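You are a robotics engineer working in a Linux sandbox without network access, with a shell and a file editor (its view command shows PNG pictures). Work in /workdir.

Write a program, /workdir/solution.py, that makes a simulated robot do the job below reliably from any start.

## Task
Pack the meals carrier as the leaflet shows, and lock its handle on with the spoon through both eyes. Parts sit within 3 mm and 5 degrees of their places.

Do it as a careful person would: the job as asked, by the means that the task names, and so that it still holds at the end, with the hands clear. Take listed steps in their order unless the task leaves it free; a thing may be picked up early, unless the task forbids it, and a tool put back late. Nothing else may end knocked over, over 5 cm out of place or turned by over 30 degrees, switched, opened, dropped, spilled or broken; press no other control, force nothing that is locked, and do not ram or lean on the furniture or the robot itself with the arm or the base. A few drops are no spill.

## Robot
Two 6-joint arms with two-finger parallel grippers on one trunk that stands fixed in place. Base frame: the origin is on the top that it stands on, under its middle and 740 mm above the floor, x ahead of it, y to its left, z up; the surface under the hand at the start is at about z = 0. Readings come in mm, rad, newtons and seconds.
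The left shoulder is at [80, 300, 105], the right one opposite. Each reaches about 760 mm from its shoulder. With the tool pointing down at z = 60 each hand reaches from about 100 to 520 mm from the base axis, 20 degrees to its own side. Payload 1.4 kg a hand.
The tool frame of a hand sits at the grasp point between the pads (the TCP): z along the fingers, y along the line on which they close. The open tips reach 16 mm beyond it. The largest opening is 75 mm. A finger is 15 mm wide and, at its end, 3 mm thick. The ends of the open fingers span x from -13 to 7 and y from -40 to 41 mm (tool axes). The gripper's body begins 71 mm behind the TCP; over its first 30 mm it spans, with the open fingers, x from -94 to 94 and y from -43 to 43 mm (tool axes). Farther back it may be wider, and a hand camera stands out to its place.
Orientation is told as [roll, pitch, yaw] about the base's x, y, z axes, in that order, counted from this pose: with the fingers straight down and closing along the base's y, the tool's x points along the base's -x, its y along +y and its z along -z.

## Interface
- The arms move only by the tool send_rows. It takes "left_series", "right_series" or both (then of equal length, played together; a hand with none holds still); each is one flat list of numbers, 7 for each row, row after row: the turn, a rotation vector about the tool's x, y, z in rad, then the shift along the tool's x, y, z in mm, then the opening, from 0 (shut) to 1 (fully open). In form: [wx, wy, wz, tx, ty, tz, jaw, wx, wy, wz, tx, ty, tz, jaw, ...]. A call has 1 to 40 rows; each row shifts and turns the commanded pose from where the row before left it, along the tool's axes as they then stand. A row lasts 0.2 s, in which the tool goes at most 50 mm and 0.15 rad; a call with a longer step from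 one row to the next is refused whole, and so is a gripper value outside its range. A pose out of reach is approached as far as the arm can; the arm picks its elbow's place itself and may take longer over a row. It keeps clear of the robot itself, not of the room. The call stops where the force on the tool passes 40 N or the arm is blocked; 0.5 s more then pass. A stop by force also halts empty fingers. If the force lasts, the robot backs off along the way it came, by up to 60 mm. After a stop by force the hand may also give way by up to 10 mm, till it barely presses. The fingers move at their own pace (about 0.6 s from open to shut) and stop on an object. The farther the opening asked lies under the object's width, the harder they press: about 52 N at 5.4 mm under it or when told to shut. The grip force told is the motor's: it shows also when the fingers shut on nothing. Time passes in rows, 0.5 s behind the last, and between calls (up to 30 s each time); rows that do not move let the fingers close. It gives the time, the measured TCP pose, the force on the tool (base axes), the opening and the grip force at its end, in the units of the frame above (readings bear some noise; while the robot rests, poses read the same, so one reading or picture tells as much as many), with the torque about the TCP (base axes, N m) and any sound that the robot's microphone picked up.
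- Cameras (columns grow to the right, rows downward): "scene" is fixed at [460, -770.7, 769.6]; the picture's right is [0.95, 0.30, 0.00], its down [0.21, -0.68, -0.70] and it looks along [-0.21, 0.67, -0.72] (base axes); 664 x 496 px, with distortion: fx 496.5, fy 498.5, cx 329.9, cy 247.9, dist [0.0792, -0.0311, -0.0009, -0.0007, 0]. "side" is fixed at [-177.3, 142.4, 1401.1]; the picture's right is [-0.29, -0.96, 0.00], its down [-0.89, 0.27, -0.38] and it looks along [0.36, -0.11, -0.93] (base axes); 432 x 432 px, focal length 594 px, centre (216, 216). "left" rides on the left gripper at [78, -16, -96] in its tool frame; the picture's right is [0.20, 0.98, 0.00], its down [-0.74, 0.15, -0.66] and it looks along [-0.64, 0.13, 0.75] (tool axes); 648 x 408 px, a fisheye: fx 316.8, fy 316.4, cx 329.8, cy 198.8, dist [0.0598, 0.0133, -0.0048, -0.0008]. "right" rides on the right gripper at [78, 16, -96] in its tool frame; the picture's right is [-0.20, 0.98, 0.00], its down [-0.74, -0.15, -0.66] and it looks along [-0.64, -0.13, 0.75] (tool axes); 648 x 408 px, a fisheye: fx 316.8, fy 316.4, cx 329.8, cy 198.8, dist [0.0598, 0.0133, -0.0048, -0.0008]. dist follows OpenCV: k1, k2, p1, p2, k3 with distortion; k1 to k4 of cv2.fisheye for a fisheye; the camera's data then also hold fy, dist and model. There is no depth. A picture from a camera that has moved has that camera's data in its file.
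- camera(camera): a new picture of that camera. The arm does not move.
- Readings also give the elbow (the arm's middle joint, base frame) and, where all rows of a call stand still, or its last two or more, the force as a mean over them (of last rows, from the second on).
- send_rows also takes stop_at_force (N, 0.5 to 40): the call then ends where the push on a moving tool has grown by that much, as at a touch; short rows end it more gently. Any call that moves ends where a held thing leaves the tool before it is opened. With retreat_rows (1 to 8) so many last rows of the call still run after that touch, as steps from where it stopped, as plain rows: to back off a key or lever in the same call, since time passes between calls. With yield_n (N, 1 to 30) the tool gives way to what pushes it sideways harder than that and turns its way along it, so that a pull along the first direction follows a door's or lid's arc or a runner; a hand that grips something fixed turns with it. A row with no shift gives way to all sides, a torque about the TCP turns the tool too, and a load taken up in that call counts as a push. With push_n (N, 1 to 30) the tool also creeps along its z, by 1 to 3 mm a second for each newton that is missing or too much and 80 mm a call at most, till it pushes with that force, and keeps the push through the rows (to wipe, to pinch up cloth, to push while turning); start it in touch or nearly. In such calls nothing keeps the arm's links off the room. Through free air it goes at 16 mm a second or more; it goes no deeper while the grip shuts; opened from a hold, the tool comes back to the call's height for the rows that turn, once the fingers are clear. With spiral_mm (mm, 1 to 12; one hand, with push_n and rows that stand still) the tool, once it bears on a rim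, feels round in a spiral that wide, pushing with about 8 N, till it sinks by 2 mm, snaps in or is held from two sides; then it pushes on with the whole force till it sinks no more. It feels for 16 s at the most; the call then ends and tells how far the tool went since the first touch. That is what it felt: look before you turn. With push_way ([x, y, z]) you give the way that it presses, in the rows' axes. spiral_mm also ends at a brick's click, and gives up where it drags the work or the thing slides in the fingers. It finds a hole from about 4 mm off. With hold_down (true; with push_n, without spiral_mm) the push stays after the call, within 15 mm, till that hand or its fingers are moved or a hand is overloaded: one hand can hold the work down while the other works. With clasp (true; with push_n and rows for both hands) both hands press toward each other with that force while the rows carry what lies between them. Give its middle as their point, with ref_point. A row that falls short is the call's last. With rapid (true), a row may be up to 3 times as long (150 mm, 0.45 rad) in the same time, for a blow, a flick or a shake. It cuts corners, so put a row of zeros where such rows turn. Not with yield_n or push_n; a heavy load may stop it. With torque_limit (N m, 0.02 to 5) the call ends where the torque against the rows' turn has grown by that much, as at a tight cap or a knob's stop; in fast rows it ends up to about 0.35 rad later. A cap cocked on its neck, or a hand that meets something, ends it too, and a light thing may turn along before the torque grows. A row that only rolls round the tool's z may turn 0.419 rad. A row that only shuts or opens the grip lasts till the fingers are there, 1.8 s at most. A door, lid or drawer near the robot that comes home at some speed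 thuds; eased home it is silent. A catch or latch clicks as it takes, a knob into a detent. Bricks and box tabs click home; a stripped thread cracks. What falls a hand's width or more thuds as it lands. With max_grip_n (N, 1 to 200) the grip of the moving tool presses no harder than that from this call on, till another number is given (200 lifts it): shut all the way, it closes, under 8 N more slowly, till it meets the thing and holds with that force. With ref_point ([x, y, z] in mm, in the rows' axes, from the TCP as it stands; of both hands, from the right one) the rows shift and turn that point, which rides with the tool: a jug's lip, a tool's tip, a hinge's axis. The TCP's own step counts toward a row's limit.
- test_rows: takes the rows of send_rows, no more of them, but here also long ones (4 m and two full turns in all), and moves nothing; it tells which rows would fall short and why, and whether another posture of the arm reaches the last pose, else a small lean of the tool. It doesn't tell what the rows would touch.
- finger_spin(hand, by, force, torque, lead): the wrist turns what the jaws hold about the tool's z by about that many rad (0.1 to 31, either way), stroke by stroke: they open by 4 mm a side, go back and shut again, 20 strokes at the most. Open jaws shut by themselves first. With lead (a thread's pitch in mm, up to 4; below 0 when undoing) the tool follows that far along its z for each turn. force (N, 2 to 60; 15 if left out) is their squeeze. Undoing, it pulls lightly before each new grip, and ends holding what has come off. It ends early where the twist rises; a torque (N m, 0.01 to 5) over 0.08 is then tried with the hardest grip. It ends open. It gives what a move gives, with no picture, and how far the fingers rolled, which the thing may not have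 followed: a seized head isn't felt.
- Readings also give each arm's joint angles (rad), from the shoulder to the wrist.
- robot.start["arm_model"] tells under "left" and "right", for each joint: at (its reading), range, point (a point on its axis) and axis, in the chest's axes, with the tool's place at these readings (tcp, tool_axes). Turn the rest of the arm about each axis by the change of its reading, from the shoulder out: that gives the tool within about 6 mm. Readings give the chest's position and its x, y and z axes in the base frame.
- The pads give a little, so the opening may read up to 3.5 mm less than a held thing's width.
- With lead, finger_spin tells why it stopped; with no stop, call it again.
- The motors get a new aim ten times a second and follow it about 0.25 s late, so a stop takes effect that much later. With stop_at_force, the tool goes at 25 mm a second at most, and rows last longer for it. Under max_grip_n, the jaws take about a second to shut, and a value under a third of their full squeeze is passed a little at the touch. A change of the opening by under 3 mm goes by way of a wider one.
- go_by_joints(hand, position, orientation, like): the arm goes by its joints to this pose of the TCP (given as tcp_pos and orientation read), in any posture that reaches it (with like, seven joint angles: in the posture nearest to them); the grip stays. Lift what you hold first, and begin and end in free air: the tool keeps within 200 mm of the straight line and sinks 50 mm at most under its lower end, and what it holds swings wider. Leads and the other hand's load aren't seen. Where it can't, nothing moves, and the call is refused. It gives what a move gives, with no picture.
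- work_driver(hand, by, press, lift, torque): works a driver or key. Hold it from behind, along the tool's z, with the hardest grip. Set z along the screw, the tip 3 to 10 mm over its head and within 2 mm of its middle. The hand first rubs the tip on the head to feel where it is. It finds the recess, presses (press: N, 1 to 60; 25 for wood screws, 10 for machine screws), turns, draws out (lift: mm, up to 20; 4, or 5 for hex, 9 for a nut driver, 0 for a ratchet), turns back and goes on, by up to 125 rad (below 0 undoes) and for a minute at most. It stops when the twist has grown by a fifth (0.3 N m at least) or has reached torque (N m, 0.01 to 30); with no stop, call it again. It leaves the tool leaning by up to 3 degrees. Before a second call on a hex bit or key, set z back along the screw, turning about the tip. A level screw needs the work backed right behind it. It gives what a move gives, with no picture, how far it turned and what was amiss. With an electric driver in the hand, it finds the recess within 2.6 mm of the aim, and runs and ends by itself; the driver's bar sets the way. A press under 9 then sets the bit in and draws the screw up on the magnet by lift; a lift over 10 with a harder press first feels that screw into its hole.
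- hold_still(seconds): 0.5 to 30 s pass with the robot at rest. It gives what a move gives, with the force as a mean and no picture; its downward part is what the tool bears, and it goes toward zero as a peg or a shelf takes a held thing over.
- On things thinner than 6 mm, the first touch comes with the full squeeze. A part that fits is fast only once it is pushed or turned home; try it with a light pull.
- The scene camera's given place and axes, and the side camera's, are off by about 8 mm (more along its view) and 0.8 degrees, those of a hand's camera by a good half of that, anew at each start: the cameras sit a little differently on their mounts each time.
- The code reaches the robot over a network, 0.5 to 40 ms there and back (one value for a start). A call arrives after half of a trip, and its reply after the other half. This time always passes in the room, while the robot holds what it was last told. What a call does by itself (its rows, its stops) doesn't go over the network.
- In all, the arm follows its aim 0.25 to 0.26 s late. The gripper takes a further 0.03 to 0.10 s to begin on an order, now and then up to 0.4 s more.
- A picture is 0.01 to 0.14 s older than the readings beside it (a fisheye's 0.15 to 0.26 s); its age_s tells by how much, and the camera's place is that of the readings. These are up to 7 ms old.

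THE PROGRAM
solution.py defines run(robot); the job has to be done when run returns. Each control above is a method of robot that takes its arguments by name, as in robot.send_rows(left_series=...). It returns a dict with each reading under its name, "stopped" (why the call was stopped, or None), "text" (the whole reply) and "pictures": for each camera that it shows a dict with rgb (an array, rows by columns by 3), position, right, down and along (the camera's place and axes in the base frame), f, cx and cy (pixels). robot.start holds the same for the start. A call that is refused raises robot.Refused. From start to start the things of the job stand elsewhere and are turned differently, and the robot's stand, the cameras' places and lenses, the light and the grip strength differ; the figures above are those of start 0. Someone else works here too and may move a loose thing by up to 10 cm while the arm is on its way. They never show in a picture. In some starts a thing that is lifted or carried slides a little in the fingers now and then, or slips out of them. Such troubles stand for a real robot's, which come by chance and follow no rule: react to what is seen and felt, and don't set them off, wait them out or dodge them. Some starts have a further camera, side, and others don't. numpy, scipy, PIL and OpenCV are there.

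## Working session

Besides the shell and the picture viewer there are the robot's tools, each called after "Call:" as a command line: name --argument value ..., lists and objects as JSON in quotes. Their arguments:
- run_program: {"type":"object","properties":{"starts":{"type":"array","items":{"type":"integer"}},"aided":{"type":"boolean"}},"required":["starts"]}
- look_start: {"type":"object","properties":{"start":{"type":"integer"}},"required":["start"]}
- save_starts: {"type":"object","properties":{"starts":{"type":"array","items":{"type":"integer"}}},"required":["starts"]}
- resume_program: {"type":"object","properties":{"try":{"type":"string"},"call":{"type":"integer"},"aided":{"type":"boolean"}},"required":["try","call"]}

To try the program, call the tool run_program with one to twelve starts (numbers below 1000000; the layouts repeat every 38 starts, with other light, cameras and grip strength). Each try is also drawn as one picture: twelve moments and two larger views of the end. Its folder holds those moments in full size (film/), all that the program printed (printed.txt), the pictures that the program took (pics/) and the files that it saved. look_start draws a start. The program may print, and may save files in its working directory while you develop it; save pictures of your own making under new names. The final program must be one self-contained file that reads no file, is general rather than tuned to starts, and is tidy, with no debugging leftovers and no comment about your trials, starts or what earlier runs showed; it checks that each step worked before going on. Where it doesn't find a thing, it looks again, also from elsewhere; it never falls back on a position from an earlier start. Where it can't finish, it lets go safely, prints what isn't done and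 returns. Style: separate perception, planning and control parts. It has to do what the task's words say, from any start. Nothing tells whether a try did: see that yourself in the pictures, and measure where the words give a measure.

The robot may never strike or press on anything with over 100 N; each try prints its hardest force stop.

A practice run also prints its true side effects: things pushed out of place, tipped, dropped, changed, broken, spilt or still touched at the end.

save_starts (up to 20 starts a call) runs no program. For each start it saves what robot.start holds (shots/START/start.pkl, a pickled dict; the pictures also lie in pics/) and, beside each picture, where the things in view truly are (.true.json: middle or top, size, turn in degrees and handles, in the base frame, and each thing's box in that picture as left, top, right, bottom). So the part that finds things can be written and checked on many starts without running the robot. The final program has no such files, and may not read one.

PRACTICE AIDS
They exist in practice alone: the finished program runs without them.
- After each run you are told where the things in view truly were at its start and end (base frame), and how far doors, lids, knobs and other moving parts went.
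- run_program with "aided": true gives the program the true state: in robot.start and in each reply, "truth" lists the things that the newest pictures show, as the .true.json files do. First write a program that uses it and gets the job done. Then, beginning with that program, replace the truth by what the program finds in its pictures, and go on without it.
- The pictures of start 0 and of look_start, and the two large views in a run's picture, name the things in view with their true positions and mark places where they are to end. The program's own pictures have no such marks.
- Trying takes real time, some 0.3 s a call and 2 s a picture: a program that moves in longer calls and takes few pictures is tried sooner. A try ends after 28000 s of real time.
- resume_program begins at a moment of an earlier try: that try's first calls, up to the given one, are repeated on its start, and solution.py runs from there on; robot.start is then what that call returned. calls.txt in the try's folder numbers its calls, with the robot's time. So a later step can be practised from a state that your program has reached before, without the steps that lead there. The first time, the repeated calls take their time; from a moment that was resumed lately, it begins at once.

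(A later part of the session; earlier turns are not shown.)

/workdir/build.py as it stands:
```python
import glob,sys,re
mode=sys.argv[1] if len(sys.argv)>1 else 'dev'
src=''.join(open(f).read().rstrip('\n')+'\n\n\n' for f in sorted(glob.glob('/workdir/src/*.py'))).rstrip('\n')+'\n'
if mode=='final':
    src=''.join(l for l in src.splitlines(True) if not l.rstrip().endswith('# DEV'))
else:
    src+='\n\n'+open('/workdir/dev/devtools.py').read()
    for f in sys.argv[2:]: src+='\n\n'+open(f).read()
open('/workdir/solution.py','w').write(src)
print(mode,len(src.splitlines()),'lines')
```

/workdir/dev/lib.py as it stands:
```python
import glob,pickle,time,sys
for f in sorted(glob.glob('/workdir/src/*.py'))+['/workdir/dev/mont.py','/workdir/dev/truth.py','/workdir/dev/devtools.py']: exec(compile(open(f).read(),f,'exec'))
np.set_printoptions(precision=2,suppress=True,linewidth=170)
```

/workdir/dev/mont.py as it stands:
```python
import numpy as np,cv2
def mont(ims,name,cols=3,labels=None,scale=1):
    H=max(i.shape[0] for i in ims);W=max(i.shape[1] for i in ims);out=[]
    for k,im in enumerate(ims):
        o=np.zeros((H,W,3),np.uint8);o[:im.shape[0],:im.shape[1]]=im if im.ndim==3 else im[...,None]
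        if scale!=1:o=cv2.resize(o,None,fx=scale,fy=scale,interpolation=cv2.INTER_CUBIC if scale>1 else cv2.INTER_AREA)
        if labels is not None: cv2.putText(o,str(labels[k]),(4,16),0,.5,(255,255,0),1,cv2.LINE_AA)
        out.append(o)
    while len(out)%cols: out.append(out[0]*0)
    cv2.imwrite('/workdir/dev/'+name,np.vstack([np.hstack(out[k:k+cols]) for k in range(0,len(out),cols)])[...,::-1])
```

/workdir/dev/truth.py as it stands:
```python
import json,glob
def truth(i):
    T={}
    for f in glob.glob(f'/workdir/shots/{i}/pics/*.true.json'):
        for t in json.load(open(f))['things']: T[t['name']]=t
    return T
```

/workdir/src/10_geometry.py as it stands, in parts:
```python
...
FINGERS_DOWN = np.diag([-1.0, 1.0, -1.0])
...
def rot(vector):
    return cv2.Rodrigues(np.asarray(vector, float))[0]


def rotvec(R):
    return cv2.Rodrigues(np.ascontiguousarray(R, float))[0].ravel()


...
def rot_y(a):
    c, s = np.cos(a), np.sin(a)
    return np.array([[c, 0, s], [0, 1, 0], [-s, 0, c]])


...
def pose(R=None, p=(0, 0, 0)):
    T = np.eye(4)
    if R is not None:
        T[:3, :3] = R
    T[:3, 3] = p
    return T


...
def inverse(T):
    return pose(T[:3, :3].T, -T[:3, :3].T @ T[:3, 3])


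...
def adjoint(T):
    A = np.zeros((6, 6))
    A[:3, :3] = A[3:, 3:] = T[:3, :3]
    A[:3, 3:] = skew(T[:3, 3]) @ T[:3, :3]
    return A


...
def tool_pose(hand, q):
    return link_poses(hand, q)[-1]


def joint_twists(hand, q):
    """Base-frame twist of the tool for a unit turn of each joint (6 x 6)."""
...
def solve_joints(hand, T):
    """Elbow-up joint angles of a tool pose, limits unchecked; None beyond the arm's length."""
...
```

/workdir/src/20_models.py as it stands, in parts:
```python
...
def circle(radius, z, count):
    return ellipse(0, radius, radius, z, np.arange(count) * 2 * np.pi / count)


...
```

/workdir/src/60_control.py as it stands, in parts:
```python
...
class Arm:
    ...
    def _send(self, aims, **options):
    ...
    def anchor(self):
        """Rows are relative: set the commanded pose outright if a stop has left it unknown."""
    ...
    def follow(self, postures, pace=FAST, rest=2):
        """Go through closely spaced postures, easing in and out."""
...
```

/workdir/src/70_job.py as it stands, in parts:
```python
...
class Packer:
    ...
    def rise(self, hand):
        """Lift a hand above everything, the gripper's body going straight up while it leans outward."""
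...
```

View /workdir/runs/009_start37/film.png

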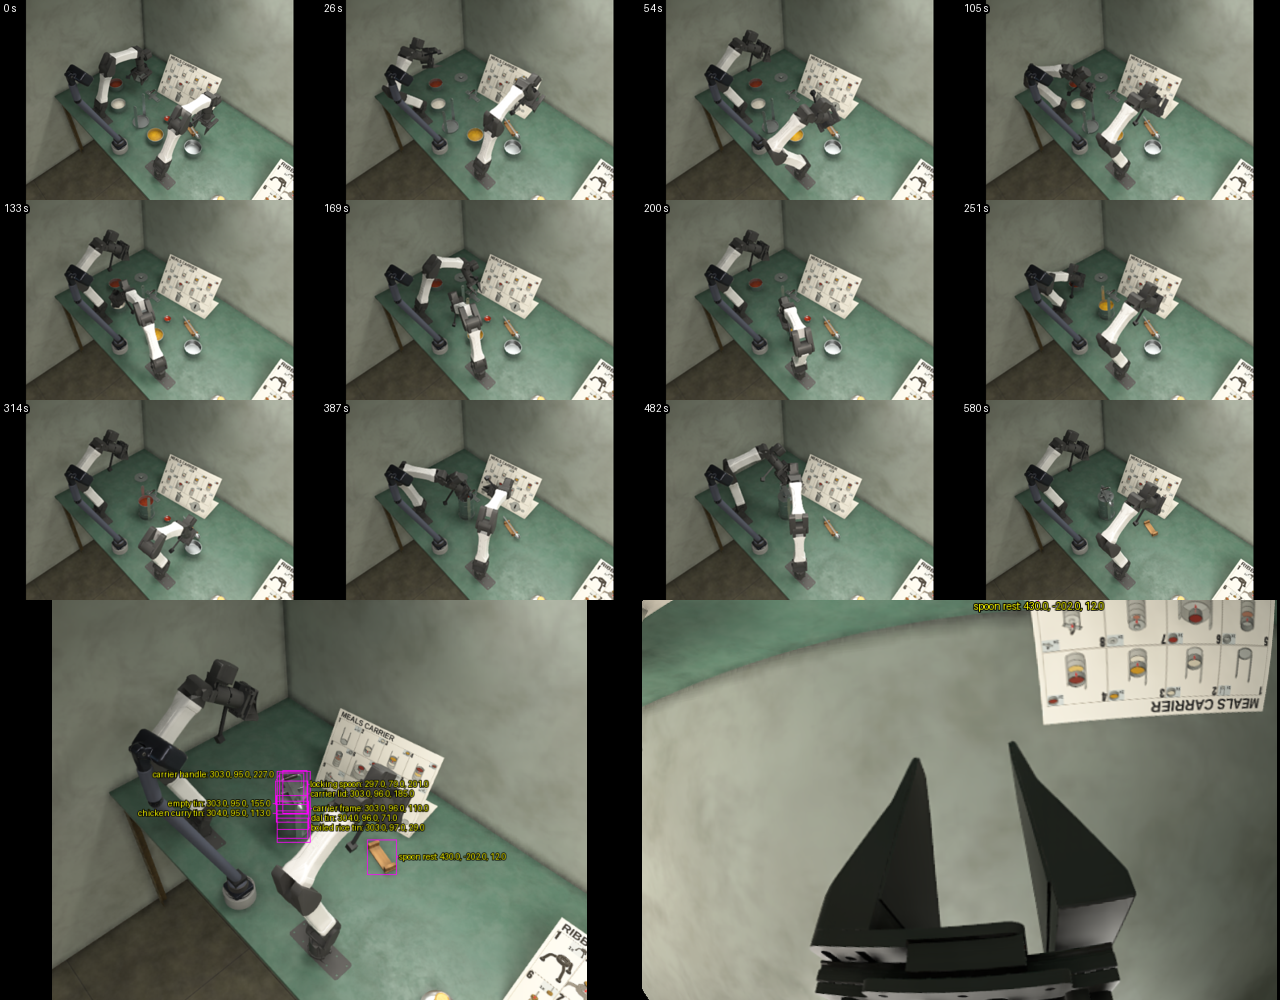

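```bash
cd /workdir/dev && export OMP_NUM_THREADS=1 OPENBLAS_NUM_THREADS=1 && cat > t.py <<'E'
from lib import *
L=pickle.load(open('/workdir/runs/011_start37/log.pkl','rb'))
A=np.array([l[2] for l in L])*1e3;Q=np.array([l[3] for l in L])*1e3;t=np.array([l[0] for l in L])
print(len(L),np.diff(t).mean())
A0=A.mean(0);A-=A0;Q-=A0
import matplotlib;matplotlib.use('Agg');import matplotlib.pyplot as plt
f,ax=plt.subplots(3,6,figsize=(20,11))
for j in range(6):
    e=A[1:,j]-Q[:-1,j];d=Q[1:,j]-Q[:-1,j]
    ax[0,j].plot(e,d,'.');ax[0,j].grid();ax[0,j].set_title('move vs aim-q_prev %d'%j)
    ax[1,j].plot(d,A[1:,j]-Q[1:,j],'.');ax[1,j].grid();ax[1,j].set_title('lag vs move')
    ax[2,j].plot(A[:,j]-Q[:,j],'.-');ax[2,j].grid()
plt.tight_layout();plt.savefig('a.png',dpi=80)
E
python t.py
```

```text
120 0.9285714285714286Traceback (most recent call last):
  File "/workdir/dev/t.py", line 6, in <module>
    import matplotlib;matplotlib.use('Agg');import matplotlib.pyplot as plt
    ^^^^^^^^^^^^^^^^^
ModuleNotFoundError: No module named 'matplotlib'
```

```bash
cd /workdir/dev && export OMP_NUM_THREADS=1 OPENBLAS_NUM_THREADS=1 && cat >> mont.py <<'E'
def plot(x,y,title='',line=False,size=(300,280),c=None):
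    W,H=size;im=np.full((H,W,3),255,np.uint8);x=np.asarray(x,float);y=np.asarray(y,float)
    x0,x1,y0,y1=x.min(),x.max()+1e-9,y.min(),y.max()+1e-9
    X=lambda v:int(30+(v-x0)/(x1-x0)*(W-40));Y=lambda v:int(H-20-(v-y0)/(y1-y0)*(H-40))
    for a,b,hor in((x0,x1,0),(y0,y1,1)):
        s=10**np.floor(np.log10((b-a)/3));s*=[1,2,5][int((b-a)/s>8)+int((b-a)/s>16)]
        for v in np.arange(np.ceil(a/s),b/s)*s:
            col=(120,)*3 if abs(v)<1e-9 else (220,)*3
            if hor: cv2.line(im,(30,Y(v)),(W,Y(v)),col);cv2.putText(im,'%g'%round(v,4),(0,Y(v)+4),0,.35,(0,0,0))
            else: cv2.line(im,(X(v),15),(X(v),H-20),col);cv2.putText(im,'%g'%round(v,4),(X(v)-8,H-5),0,.35,(0,0,0))
    for k in range(len(x)):
        cv2.circle(im,(X(x[k]),Y(y[k])),2,(0,0,200) if c is None else [(0,0,200),(220,0,0),(0,150,0),(200,120,0)][int(c[k])%4],-1)
        if line and k: cv2.line(im,(X(x[k-1]),Y(y[k-1])),(X(x[k]),Y(y[k])),(0,0,200))
    cv2.putText(im,title,(35,12),0,.42,(200,0,0));return im
E
cat > t.py <<'E'
from lib import *
L=pickle.load(open('/workdir/runs/011_start37/log.pkl','rb'))
A=np.array([l[2] for l in L])*1e3;Q=np.array([l[3] for l in L])*1e3;t=np.array([l[0] for l in L])
A0=A.mean(0);A-=A0;Q-=A0
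I=[[],[],[]]
for j in range(6):
    e=A[1:,j]-Q[:-1,j];d=Q[1:,j]-Q[:-1,j]
    I[0].append(plot(e,d,'move vs aim-q_prev %d'%j));I[1].append(plot(d,A[1:,j]-Q[1:,j],'lag vs move'));I[2].append(plot(range(len(A)),A[:,j]-Q[:,j],'lag',True))
mont(sum(I,[]),'a.png',6)
E
python t.py
```

```text
(no output)
```

View /workdir/dev/a.png

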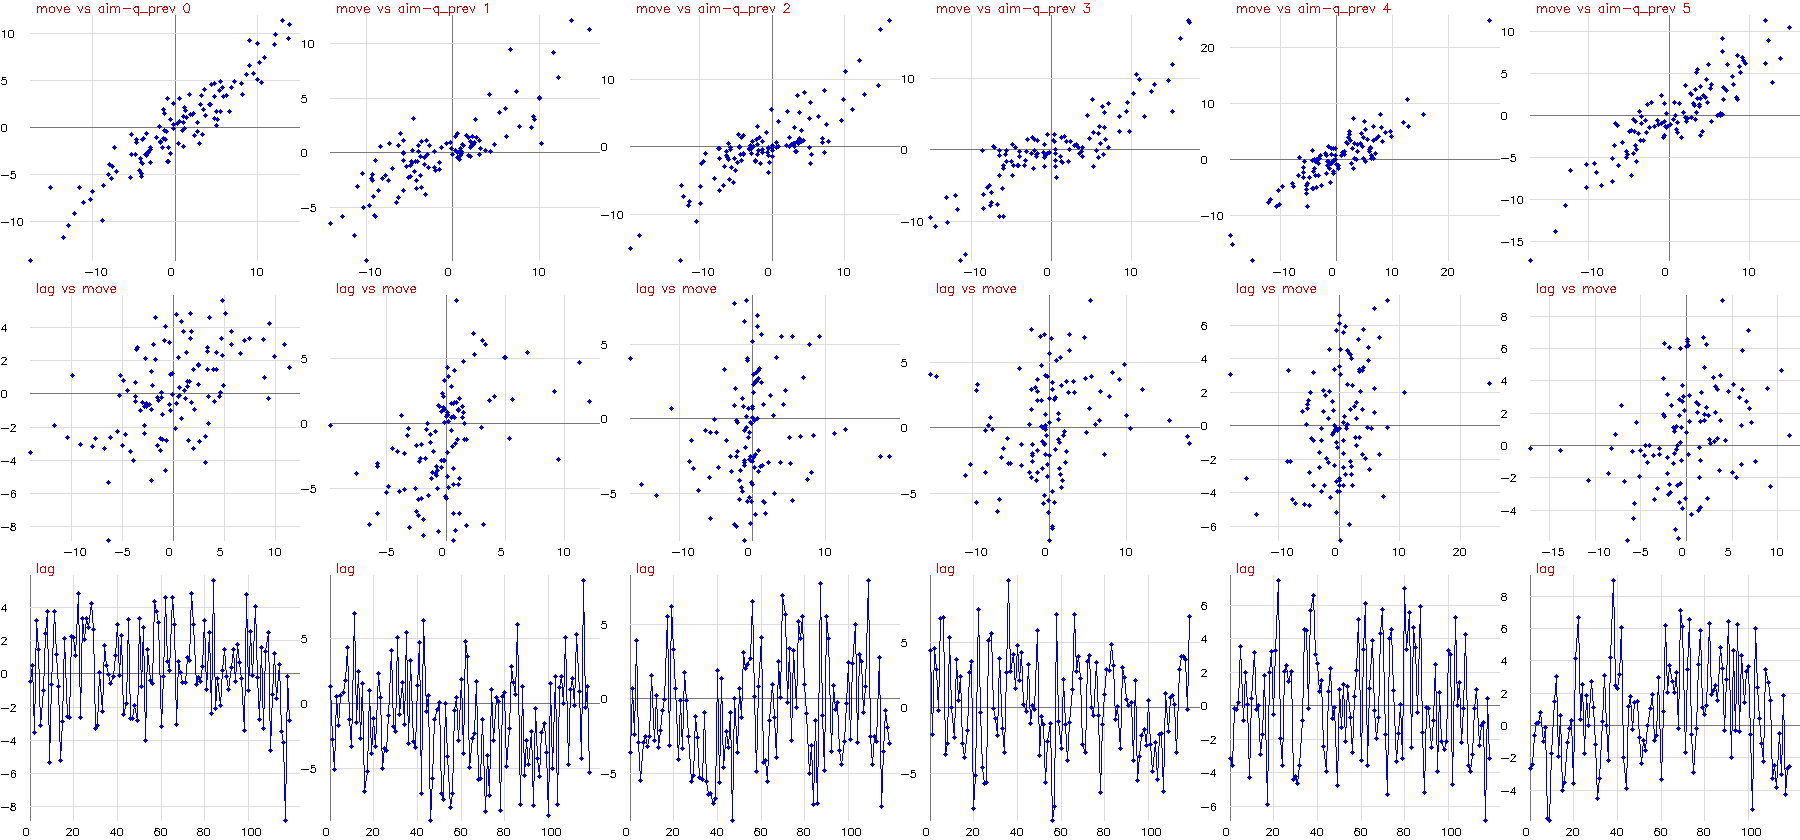

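```bash
cd /workdir/dev && export OMP_NUM_THREADS=1 OPENBLAS_NUM_THREADS=1 && cat > t.py <<'E'
from lib import *
L=pickle.load(open('/workdir/runs/011_start37/log.pkl','rb'))
A=np.array([l[2] for l in L])*1e3;Q=np.array([l[3] for l in L])*1e3;t=np.array([l[0] for l in L])
A0=A.mean(0);A-=A0;Q-=A0
dA=np.diff(A,axis=0);dQ=np.diff(Q,axis=0);lag=(A-Q)
X=np.c_[dA[1:],lag[1:-1],dQ[:-1],np.ones(len(dA)-1)]
for j in range(6):
    y=dQ[1:,j];c,*_=np.linalg.lstsq(X,y,rcond=None);r=y-X@c
    print(j,c[:6],c[6:12],c[12:18],'res %.2f of %.2f'%(r.std(),y.std()))
I=[[],[],[]]
R=[]
for j in range(6):
    e=A[1:,j]-Q[:-1,j];d=dQ[:,j]
    best=min((np.std(d-np.sign(e)*np.maximum(abs(e)-w,0)*g),w,g) for w in np.arange(0,7,.25) for g in np.arange(.5,1.6,.1));print(j,best)
    _,w,g=best;r=d-np.sign(e)*np.maximum(abs(e)-w,0)*g;R.append(r)
    I[0].append(plot(dA[:,j],d,'move vs dA %d'%j,c=np.sign(lag[:-1,j])>0));I[1].append(plot(lag[:-1,j],r,'res vs prev lag'));I[2].append(plot(range(len(r)),r,'res',True))
R=np.array(R);print(np.corrcoef(R));print([np.corrcoef(r[1:],r[:-1])[0,1].round(2) for r in R])
mont(sum(I,[]),'a.png',6)
E
python t.py
```

```text
0 [ 0.62 -0.    0.02  0.01 -0.06  0.02] [ 0.53  0.1   0.06  0.05 -0.02 -0.04] [-0.11 -0.09 -0.01  0.05 -0.04  0.06] res 1.47 of 4.66
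1 [-0.04  0.43 -0.02 -0.   -0.    0.05] [ 0.03  0.41  0.07  0.05 -0.09  0.1 ] [ 0.05  0.07  0.02 -0.06  0.    0.03] res 1.61 of 3.16
2 [-0.02  0.08  0.65  0.07  0.   -0.02] [ 0.06  0.04  0.54 -0.08  0.06 -0.02] [-0.03 -0.02  0.07  0.1   0.09 -0.06] res 2.63 of 4.94
3 [-0.01 -0.04 -0.09  0.64 -0.02  0.01] [ 0.15  0.    0.06  0.63 -0.2   0.08] [-0.01 -0.09 -0.09 -0.12  0.    0.04] res 2.59 of 5.52
4 [-0.05  0.02  0.04  0.01  0.63 -0.04] [ 0.1   0.18  0.11  0.09  0.56 -0.05] [-0.13 -0.05 -0.02  0.03 -0.11  0.03] res 2.12 of 5.00
5 [-0.05  0.02  0.01  0.03 -0.07  0.67] [-0.23  0.15  0.09 -0.01  0.11  0.48] [ 0.02 -0.17 -0.04  0.1  -0.06 -0.01] res 1.93 of 4.57
0 (np.float64(1.6395691531699779), np.float64(0.25), np.float64(0.7))
1 (np.float64(1.7967054030680167), np.float64(2.0), np.float64(0.6))
2 (np.float64(2.5346731683444728), np.float64(3.25), np.float64(0.9999999999999999))
3 (np.float64(2.480929980058526), np.float64(3.25), np.float64(0.9999999999999999))
4 (np.float64(2.25146061842359), np.float64(1.5), np.float64(0.7999999999999999))
5 (np.float64(2.058887099981168), np.float64(1.5), np.float64(0.7999999999999999))
[[ 1.   -0.12  0.01 -0.18  0.58  0.4 ]
 [-0.12  1.   -0.52  0.43  0.06 -0.1 ]
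 [ 0.01 -0.52  1.   -0.57 -0.11  0.  ]
 [-0.18  0.43 -0.57  1.    0.13  0.07]
 [ 0.58  0.06 -0.11  0.13  1.    0.44]
 [ 0.4  -0.1   0.    0.07  0.44  1.  ]]
[np.float64(0.06), np.float64(0.02), np.float64(0.07), np.float64(-0.02), np.float64(-0.05), np.float64(0.14)]
```

View /workdir/dev/a.png

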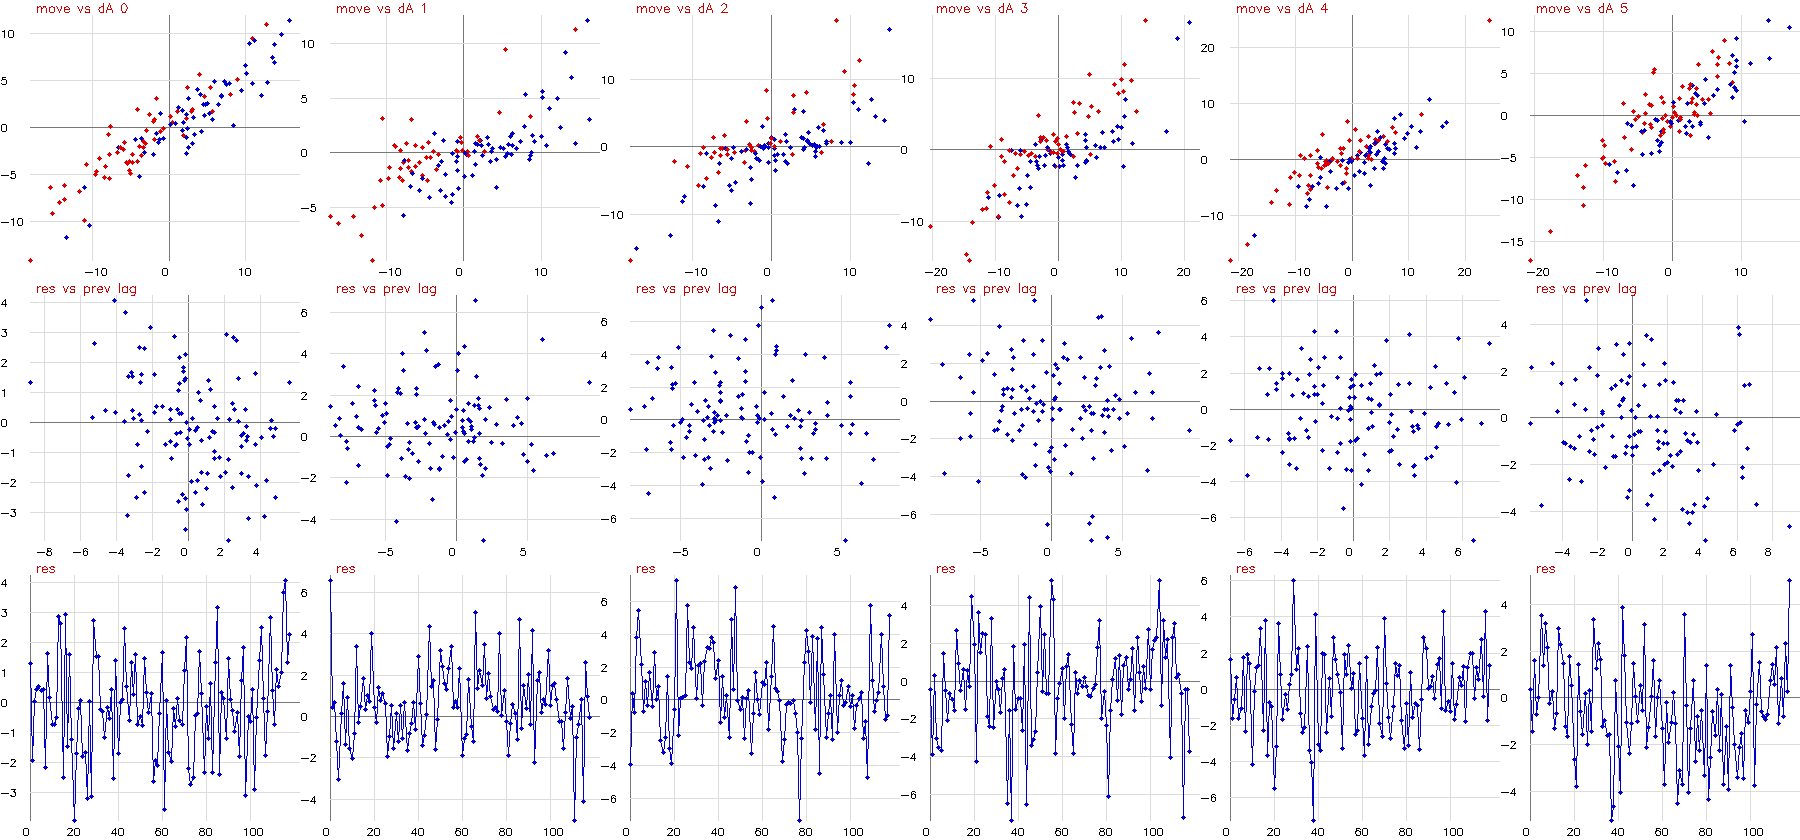

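```bash
cd /workdir && cat > dev/exp.py <<'E'
def _run(robot):
    p=Packer(robot);h='right';arm=p.arms[h];p.rise(h)
    q=solve_joints(h,pose(rot_y(-.5)@FINGERS_DOWN,(400,-400,270)));arm.follow(np.linspace(arm.aim,q,20)[1:]);arm.anchor()
    out={}
    def seq(name,step,rows,n=24,sg=1):
        d=sg*np.array([1,.7,-1,1,1,1])*step*1e-3
        arm.follow([arm.aim+np.sign(d)*.02])
        P=[]
        for k in range(n):
            a=arm.aim;arm._send([a+d*(i+1)/rows for i in range(rows)]+[a+d]);P.append(np.r_[arm.aim,p.belief.joints[h]])
        P=np.array(P);out[name]=P;lag=(P[:,:6]-P[:,6:])*1e3*np.sign(d)
        print(name,'lag',lag.mean(0),'sd',lag.std(0),'dsd',np.diff(lag,axis=0).std(0))
    seq('5x1',5,1,sg=-1);seq('5x8',5,8)
    seq('1x1',1,1,sg=-1);seq('1x4',1,4)
    seq('.3x1',.3,1,sg=-1);seq('2x1',2,1)
    seq('2x12',2,12,sg=-1,n=16)
    pickle.dump(out,open('out.pkl','wb'))
E
python build.py dev dev/exp.py
```

```text
dev 1638 lines
```

Call:
run_program --starts '[37]'

```text
start 37: the program ran to its end; ended at 246 s after 171 calls; force stops 0; side effects: none; picture: runs/012_start37/film.png
truly, at the start (base frame, mm): carrier frame middle [227.0, 69.0, 110.0], turned 24.0 degrees; boiled rice tin middle [196.0, 274.0, 24.0], turned -103.0 degrees; dal tin middle [208.0, -100.0, 24.0], turned -171.0 degrees; chicken curry tin middle [310.0, 458.0, 24.0], turned -12.0 degrees; empty tin middle [313.0, -323.0, 24.0], turned 179.0 degrees; pickle cup middle [367.0, -47.0, 14.0], turned 49.0 degrees; carrier lid middle [519.0, 411.0, 12.0], turned 49.0 degrees; carrier handle middle [449.0, 196.0, 30.0], turned -91.0 degrees; locking spoon middle [430.0, -204.0, 24.0], turned -107.0 degrees; spoon rest middle [430.0, -202.0, 12.0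], turned -107.0 degrees; leaflet middle [627.0, 10.0, 133.0], turned -82.0 degrees; dough roll middle [170.0, -640.0, 37.0], turned -90.0 degrees; steel saucer middle [170.0, -640.0, 6.0], turned -90.0 degrees
truly, at the end (base frame, mm): carrier frame middle [227.0, 69.0, 110.0], turned 24.0 degrees; boiled rice tin middle [196.0, 274.0, 24.0], turned -103.0 degrees; dal tin middle [208.0, -100.0, 24.0], turned -171.0 degrees; chicken curry tin middle [310.0, 458.0, 24.0], turned -12.0 degrees; empty tin middle [313.0, -323.0, 24.0], turned 179.0 degrees; pickle cup middle [367.0, -47.0, 14.0], turned 49.0 degrees; carrier lid middle [519.0, 411.0, 12.0], turned 49.0 degrees; carrier handle middle [449.0, 196.0, 30.0], turned -91.0 degrees; locking spoon middle [430.0, -204.0, 24.0], turned -107.0 degrees; spoon rest middle [430.0, -202.0, 12.0], turned -107.0 degrees; leaflet middle [627.0, 10.0, 133.0], turned -82.0 degrees; dough roll middle [170.0, -640.0, 37.0], turned -90.0 degrees; steel saucer middle [170.0, -640.0, 6.0], turned -90.0 degrees
5x1 lag [4.57 4.04 1.89 3.91 6.99 5.83] sd [1.65 3.   3.99 3.66 2.29 2.42] dsd [1.88 4.02 5.77 5.51 3.48 3.87]
5x8 lag [ 17.71  -3.34 -18.86 -19.89  10.25  20.83] sd [ 8.62  4.88 12.48 11.18  4.08  8.15] dsd [2.42 4.84 8.69 6.79 3.58 3.86]
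1x1 lag [-21.99   9.66  35.73  36.97  -2.39 -21.93] sd [1.25 3.2  5.65 2.97 2.02 2.35] dsd [1.3  1.98 4.15 2.47 2.   2.05]
1x4 lag [ 26.05   2.96 -26.22 -29.92  15.68  30.02] sd [3.07 2.72 4.06 3.47 2.59 1.46] dsd [1.55 1.76 3.89 3.74 1.77 1.25]
.3x1 lag [-16.59  -4.22  25.79  32.36  -9.05 -18.02] sd [0.97 2.86 4.53 3.45 1.89 2.25] dsd [1.02 1.54 3.48 2.28 1.85 1.68]
2x1 lag [ 22.32  14.58 -12.43 -20.94  17.5   28.53] sd [1.86 3.39 5.15 4.04 2.76 2.08] dsd [2.26 3.66 5.92 4.78 3.67 2.59]
2x12 lag [ -0.28 -16.61   1.59  15.83   6.19  -2.13] sd [7.61 5.15 8.38 6.1  6.33 9.05] dsd [1.23 4.3  8.39 5.4  1.81 0.75]
END t=246 real 201 cpu 1 pics 0 calls 171
```

```bash
cd /workdir/dev && export OMP_NUM_THREADS=1 OPENBLAS_NUM_THREADS=1 && cat > t.py <<'E'
from lib import *
O=pickle.load(open('/workdir/runs/012_start37/out.pkl','rb'))
E=[];C=[]
for i,(n,P) in enumerate(O.items()):
    TA=[tool_pose('right',p[:6]) for p in P];TQ=[tool_pose('right',p[6:]) for p in P]
    print(n,'step',(TA[1]-TA[0])[:3,3],rotvec(TA[1][:3,:3]@TA[0][:3,:3].T)*1e3,TA[0][:3,3])
    E+=[np.r_[(a-q)[:3,3],rotvec(a[:3,:3]@q[:3,:3].T)*1e3] for a,q in zip(TA,TQ)];C+=[i]*len(P)
E=np.array(E)
mont([plot(range(len(E)),E[:,j],'xyzabc'[j],True,(600,300),C) for j in range(6)],'a.png',3)
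E
python t.py; sed -n '30,33p' ../runs/012_start37/calls.txt | cut -c1-600
```

```text
5x1 step [-0.18 -1.15  0.19] [ 0.38 -4.82  1.72] [ 398.22 -405.45  272.9 ]
5x8 step [ 0.28  1.14 -0.22] [ 0.49  5.08 -1.74] [ 394.98 -426.53  274.52]
1x1 step [-0.04 -0.23  0.04] [ 0.09 -0.96  0.34] [ 398.36 -404.53  272.75]
1x4 step [ 0.04  0.23 -0.04] [-0.09  0.96 -0.34] [ 399.23 -405.33  270.82]
.3x1 step [-0.01 -0.07  0.01] [ 0.03 -0.29  0.1 ] [ 398.38 -404.37  272.73]
2x1 step [ 0.06  0.46 -0.07] [-0.26  1.9  -0.68] [ 399.84 -401.21  270.18]
2x12 step [-0.05 -0.46  0.07] [ 0.34 -1.86  0.67] [ 399.6  -395.35  271.36]
30 30.2 s send_rows
31 32.5 s send_rows
32 34.9 s send_rows
33 37.2 s send_rows
```

View /workdir/dev/a.png

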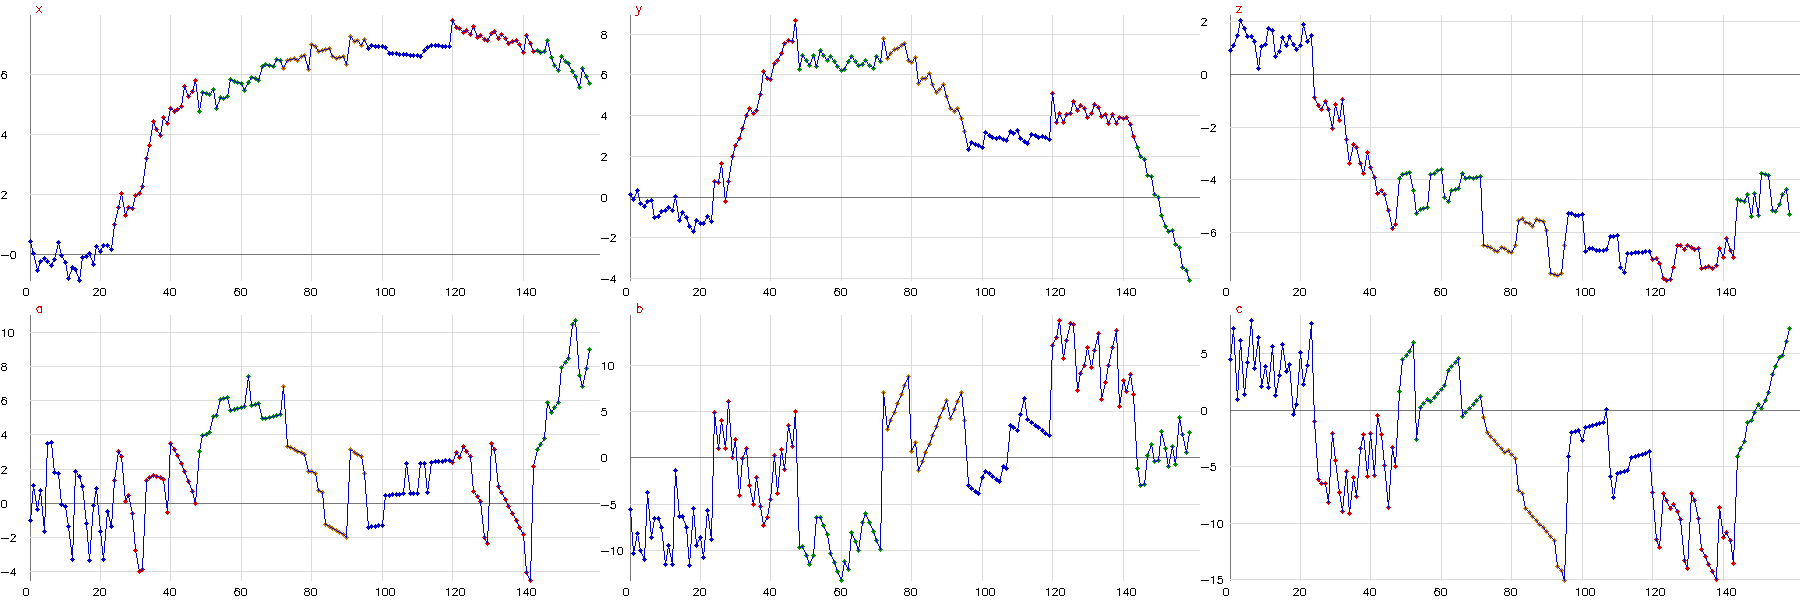

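```bash
cd /workdir/dev && export OMP_NUM_THREADS=1 OPENBLAS_NUM_THREADS=1 && cat > t.py <<'E'
from lib import *
O=pickle.load(open('/workdir/runs/012_start37/out.pkl','rb'))
eul=lambda T:Rotation.from_matrix(T[:3,:3]@FINGERS_DOWN).as_euler('xyz')*1e3
I=[]
for n in ('1x1','1x4','.3x1','2x1'):
    P=O[n];TA=[tool_pose('right',p[:6]) for p in P];TQ=[tool_pose('right',p[6:]) for p in P]
    a=np.array([eul(T) for T in TA]);q=np.array([eul(T) for T in TQ])
    I+=[plot(a[:,j],q[:,j],n+' rpy'[j+1],True) for j in range(3)]+[plot(range(len(P)),[T[j,3] for T in TQ],n+'xyz'[j],True) for j in range(3)]
mont(I,'a.png',6)
E
python t.py
```

```text
(no output)
```

View /workdir/dev/a.png

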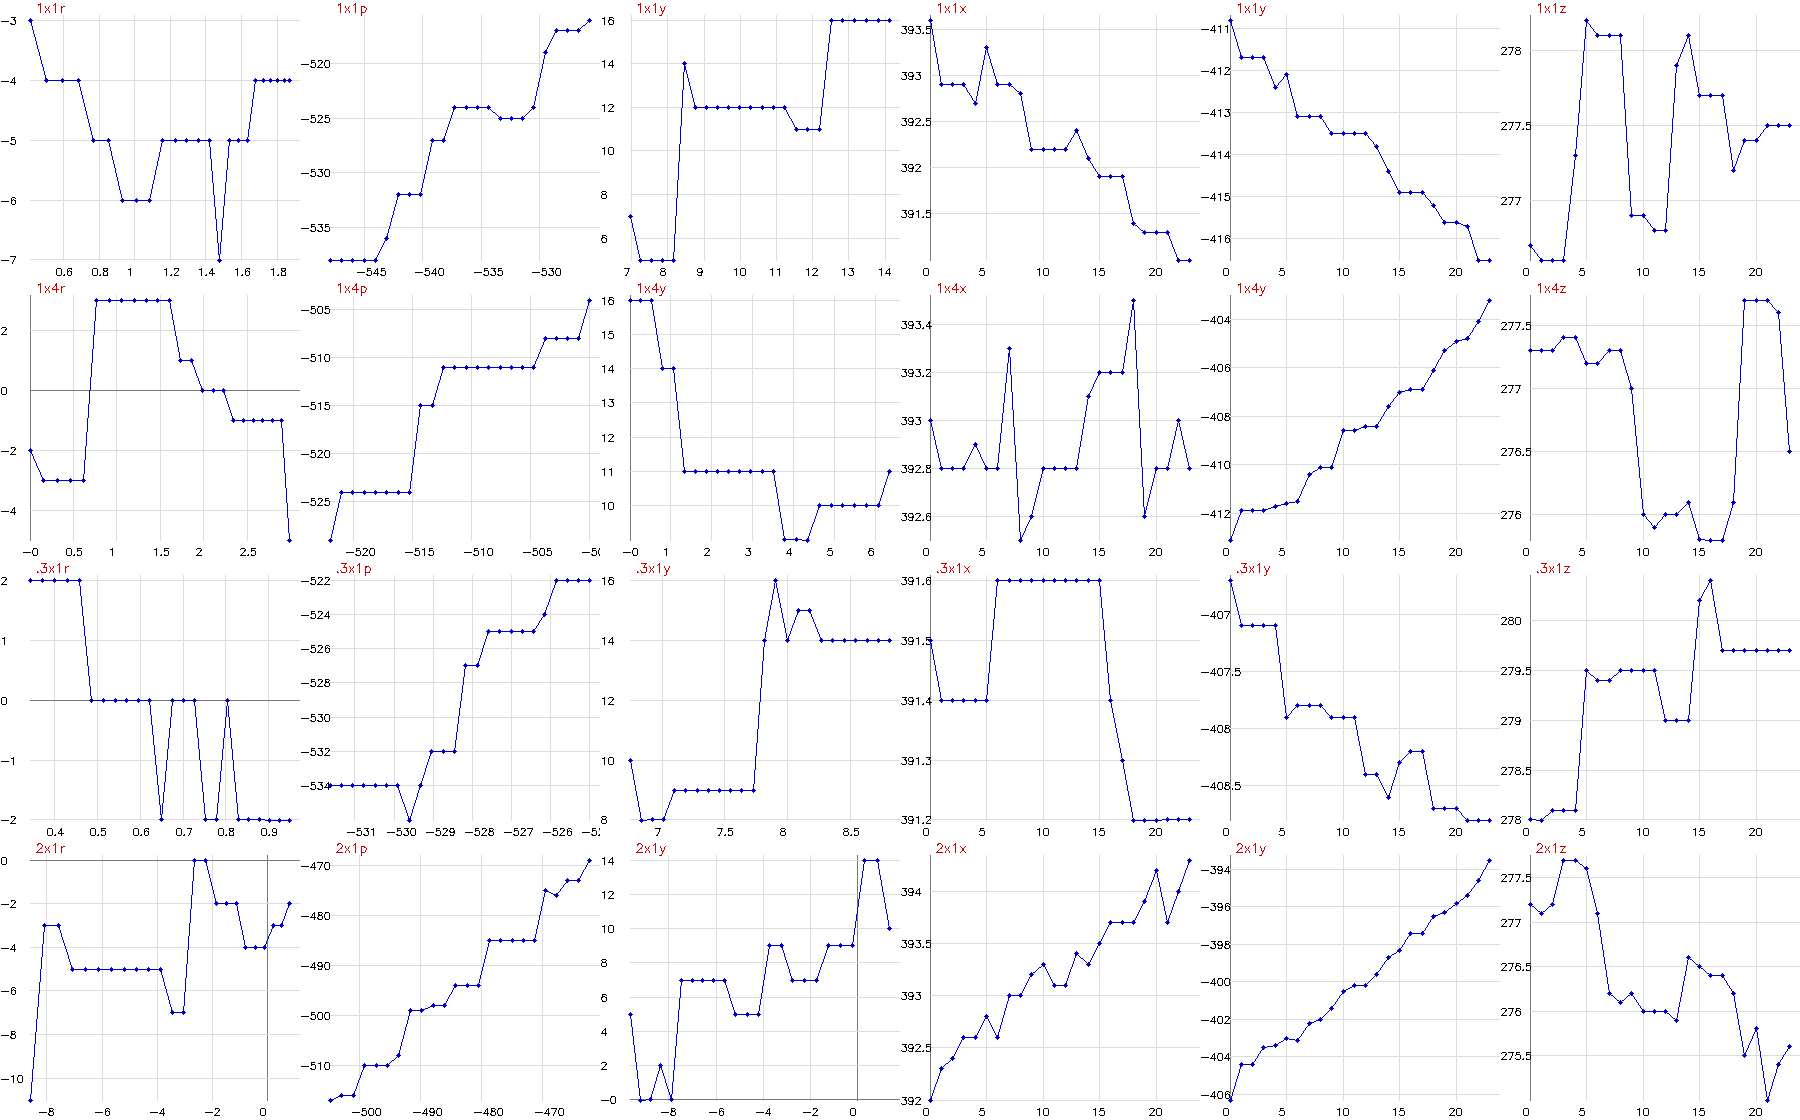

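```bash
cd /workdir/dev && export OMP_NUM_THREADS=1 OPENBLAS_NUM_THREADS=1 && cat > t.py <<'E'
from lib import *
L=pickle.load(open('/workdir/runs/011_start37/log.pkl','rb'))
A=np.array([l[2] for l in L]);Q=np.array([l[3] for l in L])*1e3
TA=[tool_pose('right',a) for a in A];C=[TA[0]]
for a,b in zip(TA,TA[1:]):
    s=inverse(a)@b;C.append(C[-1]@pose(rot(rotvec(s[:3,:3]).round(4)),s[:3,3].round(1)))
def err(aims):
    out=[]
    for j in range(6):
        e=aims[1:,j]-Q[:-1,j];d=np.diff(Q[:,j]);e=e-np.mean(aims[:,j]-Q[:,j])
        o=np.arange(-2,2.1,.5)[:,None,None];w=np.arange(0,7,.25)[None,:,None]
        r=np.std(d-np.sign(e-o)*np.maximum(abs(e-o)-w,0),axis=2);k=np.unravel_index(r.argmin(),r.shape);out.append((r.min(),w.ravel()[k[1]]))
    return np.array(out)
ik=lambda Ts:np.array([solve_joints('right',T) for T in Ts])*1e3
print('none',err(ik(C)).T)
res=[]
for o in itertools.product(np.arange(0,1,.1),repeat=3):
    e=err(ik([pose(T[:3,:3],(T[:3,3]+o).round()) for T in C]));res.append((e[:,0].sum(),o,e))
res.sort(key=lambda r:r[0])
for r in res[:3]+res[500:501]: print(np.array(r[1]),r[2].T)
E
python t.py
```

```text
none [[1.79 1.87 2.51 2.55 2.27 2.12]
 [2.25 4.75 3.25 3.25 3.   2.5 ]]
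[0.2 0.6 0.6] [[1.92 1.8  2.68 2.59 2.27 2.16]
 [2.25 4.75 3.75 3.5  3.   2.75]]
[0.2 0.8 0.6] [[1.81 1.8  2.68 2.59 2.29 2.26]
 [2.5  4.75 3.75 3.5  3.   2.75]]
[0.2 0.  0.6] [[1.87 1.8  2.68 2.59 2.26 2.23]
 [2.5  4.75 3.75 3.5  2.75 2.75]]
[0.6 0.8 0.2] [[1.81 1.96 2.77 2.76 2.29 2.25]
 [2.5  5.   4.25 3.5  3.   2.75]]
```

```bash
cd /workdir/dev && export OMP_NUM_THREADS=1 OPENBLAS_NUM_THREADS=1 && sed -i '/^res=\[\]/,$d' t.py && cat >> t.py <<'E'
aims=ik(C);W=np.array([2.25,4.75,3.25,3.25,3,2.5])
e=aims[1:]-Q[:-1]-(aims-Q).mean(0);r=np.diff(Q,axis=0)-np.sign(e)*np.maximum(abs(e)-W,0)
J=adjoint(pose(p=-TA[0][:3,3]))@joint_twists('right',A[0]);J[:3]/=1e3
X=r@J.T;print('cart resid sd',X.std(0));print(np.corrcoef(X.T))
print('indep expectation',np.sqrt((J**2)@r.var(0)))
L=pickle.load(open('/workdir/runs/006_start20/log.pkl','rb'))
print(type(L),len(L));l=L[1] if isinstance(L,tuple) else L
print(type(l[0]),{k:(v if not isinstance(v,dict) else '...') for k,v in l[3].items()} if isinstance(l[0],dict) else [type(x) for x in l[0]])
E
python t.py | cut -c1-2500
```

```text
none [[1.79 1.87 2.51 2.55 2.27 2.12]
 [2.25 4.75 3.25 3.25 3.   2.5 ]]
cart resid sd [0.53 0.58 0.69 1.91 2.87 2.41]
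[[ 1.    0.29  0.43  0.03 -0.65  0.26]
 [ 0.29  1.    0.11  0.29 -0.22  0.51]
 [ 0.43  0.11  1.   -0.1  -0.72  0.11]
 [ 0.03  0.29 -0.1   1.   -0.03  0.09]
 [-0.65 -0.22 -0.72 -0.03  1.   -0.19]
 [ 0.26  0.51  0.11  0.09 -0.19  1.  ]]
indep expectation [0.79 0.73 1.04 2.29 4.05 2.82]
<class 'tuple'> 2
<class 'dict'> {'cam': 'left', 'tag': 'chicken curry tin', 'pic': '...', 'truth': [{'name': 'carrier frame', 'centre': [270.0, 11.0, 110.0], 'size': [120.0, 112.0, 221.0], 'yaw': -15.0, 'tilt': 0, 'foot_top_z': [0.0, 221.0]}, {'name': 'boiled rice tin', 'centre': [297.0, 156.0, 24.0], 'size': [104.0, 104.0, 47.0], 'yaw': -86.0, 'tilt': 0, 'foot_top_z': [0.0, 47.0]}, {'name': 'dal tin', 'centre': [193.0, -153.0, 24.0], 'size': [104.0, 104.0, 47.0], 'yaw': -109.0, 'tilt': 0, 'foot_top_z': [0.0, 47.0]}, {'name': 'chicken curry tin', 'centre': [280.0, 309.0, 24.0], 'size': [104.0, 104.0, 47.0], 'yaw': 132.0, 'tilt': 0, 'foot_top_z': [0.0, 47.0]}, {'name': 'empty tin', 'centre': [273.0, -372.0, 24.0], 'size': [104.0, 104.0, 47.0], 'yaw': 159.0, 'tilt': 0, 'foot_top_z': [0.0, 47.0]}, {'name': 'pickle cup', 'centre': [442.0, 19.0, 14.0], 'size': [48.0, 48.0, 27.0], 'yaw': 44.0, 'tilt': 0, 'foot_top_z': [0.0, 27.0]}, {'name': 'carrier lid', 'centre': [434.0, 368.0, 12.0], 'size': [107.0, 107.0, 24.0], 'yaw': -173.0, 'tilt': 0, 'foot_top_z': [0.0, 24.0]}, {'name': 'carrier handle', 'centre': [453.0, 147.0, 30.0], 'size': [140.0, 76.0, 60.0], 'yaw': -93.0, 'tilt': 0, 'foot_top_z': [0.0, 60.0]}, {'name': 'locking spoon', 'centre': [367.0, -181.0, 24.0], 'size': [208.0, 29.0, 7.0], 'yaw': -92.0, 'tilt': 0, 'foot_top_z': [20.0, 27.0]}, {'name': 'spoon rest', 'centre': [367.0, -179.0, 12.0], 'size': [120.0, 40.0, 24.0], 'yaw': -92.0, 'tilt': 0, 'foot_top_z': [0.0, 24.0]}, {'name': 'leaflet',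 'centre': [628.0, 14.0, 133.0], 'size': [420.0, 193.0, 265.0], 'yaw': -90.0, 'tilt': 0, 'foot_top_z': [0.0, 265.0]}], 'r': '...', 'qc': '...'}
```

```bash
cd /workdir && cat > dev/exp.py <<'E'
def _run(robot):
    p=Packer(robot);h='right';arm=p.arms[h];p.rise(h)
    q=solve_joints(h,pose(rot_y(-.5)@FINGERS_DOWN,(400,-400,270)));arm.follow(np.linspace(arm.aim,q,20)[1:]);arm.anchor()
    out={}
    def seq(name,row,n=24,pre=15):
        robot.send_rows(right_series=[x*pre for x in row]+[1]);P=[]
        for k in range(n):
            r=robot.send_rows(right_series=row+[1]+[0]*6+[1]);P.append([*r['right_tcp_pos'],*np.array(r['right_orientation'])*1e3,*np.delete(r['right_joint angles'],2)*1e3,*r['right_force'],*r['right_wrist_torque']])
        out[name]=np.array(P);return r
    seq('y',[0,0,0,0,.2,0]);seq('wy',[0,.001,0,0,0,0],30);seq('wz',[0,0,.001,0,0,0],30);r=seq('z',[0,0,0,0,0,.2])
    print(r['text']);print(robot.test_rows(right_series=[0,0,0,0,0,.3,1])['text'])
    pickle.dump(out,open('out.pkl','wb'))
E
python build.py dev dev/exp.py
```

```text
dev 1633 lines
```

Call:
run_program --starts '[37]' --aided true

```text
start 37: the program ran to its end; ended at 109 s after 117 calls; force stops 0; side effects: none; picture: runs/013_start37/film.png
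truly, at the start (base frame, mm): carrier frame middle [227.0, 69.0, 110.0], turned 24.0 degrees; boiled rice tin middle [196.0, 274.0, 24.0], turned -103.0 degrees; dal tin middle [208.0, -100.0, 24.0], turned -171.0 degrees; chicken curry tin middle [310.0, 458.0, 24.0], turned -12.0 degrees; empty tin middle [313.0, -323.0, 24.0], turned 179.0 degrees; pickle cup middle [367.0, -47.0, 14.0], turned 49.0 degrees; carrier lid middle [519.0, 411.0, 12.0], turned 49.0 degrees; carrier handle middle [449.0, 196.0, 30.0], turned -91.0 degrees; locking spoon middle [430.0, -204.0, 24.0], turned -107.0 degrees; spoon rest middle [430.0, -202.0, 12.0], turned -107.0 degrees; leaflet middle [627.0, 10.0, 133.0], turned -82.0 degrees; dough roll middle [170.0, -640.0, 37.0], turned -90.0 degrees; steel saucer middle [170.0, -640.0, 6.0], turned -90.0 degrees
truly, at the end (base frame, mm): carrier frame middle [227.0, 69.0, 110.0], turned 24.0 degrees; boiled rice tin middle [196.0, 274.0, 24.0], turned -103.0 degrees; dal tin middle [208.0, -100.0, 24.0], turned -171.0 degrees; chicken curry tin middle [310.0, 458.0, 24.0], turned -12.0 degrees; empty tin middle [313.0, -323.0, 24.0], turned 179.0 degrees; pickle cup middle [367.0, -47.0, 14.0], turned 49.0 degrees; carrier lid middle [519.0, 411.0, 12.0], turned 49.0 degrees; carrier handle middle [449.0, 196.0, 30.0], turned -91.0 degrees; locking spoon middle [430.0, -204.0, 24.0], turned -107.0 degrees; spoon rest middle [430.0, -202.0, 12.0], turned -107.0 degrees; leaflet middle [627.0, 10.0, 133.0], turned -82.0 degrees; dough roll middle [170.0, -640.0, 37.0], turned -90.0 degrees; steel saucer middle [170.0, -640.0, 6.0], turned -90.0 degrees
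t: 108.8
left_tcp_pos: [399.6, 296.7, 117.7]
left_orientation: [-0.005, 0.012, 0.0]
left_force: [0.5, 0.3, 0.5]
left_wrist_torque: [-0.01, 0.02, 0.01]
left_finger_gap: 75.0
left_finger_force: 0.0
left_joint angles: [0.007, 0.45, 0.0, 1.302, 1.401, 1.566, 0.007]
left_elbow: [194.8, 299.1, 342.9]
right_tcp_pos: [403.1, -392.1, 262.5]
right_orientation: [0.023, -0.449, -0.047]
right_force: [0.0, -0.5, -0.5]
right_wrist_torque: [0.02, 0.02, 0.02]
right_finger_gap: 75.0
right_finger_force: 0.1
right_joint angles: [-0.295, 0.234, 0.0, 1.004, 1.471, 1.442, -0.225]
right_elbow: [138.1, -324.2, 361.9]
right joints allow a turn about the tool's z of: [2.269, -1.92]
chest position: [0.0, 0.0, 105.0]
chest axes: [[1.0, 0.0, 0.0], [0.0, 1.0, 0.0], [0.0, 0.0, 1.0]]
every row is in reach
END t=6 real 99 cpu 1 pics 0 calls 117
```

```bash
cd /workdir/dev && cat > t.py <<'E'
from lib import *
O=pickle.load(open('/workdir/runs/013_start37/out.pkl','rb'))
I=[]
for n,P in O.items():
    I+=[plot(range(len(P)),P[:,j],n+' '+'x y z r p yaw q0 q1 q2 q3 q4 q5'.split()[j],True,(300,170)) for j in range(12)]
    q=np.array([solve_joints('right',pose(Rotation.from_euler('xyz',p[3:6]/1e3).as_matrix()@FINGERS_DOWN,p[:3])) for p in P])*1e3
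    print(n,(q-P[:,6:12]).std(0))
mont(I,'a.png',6)
E
python t.py
```

```text
y [0.68 1.07 1.01 0.7  1.   0.73]
wy [0.7  1.08 1.9  1.46 0.52 0.87]
wz [0.55 0.59 0.84 0.74 0.93 1.04]
z [0.73 0.98 1.3  0.9  0.46 0.62]
```

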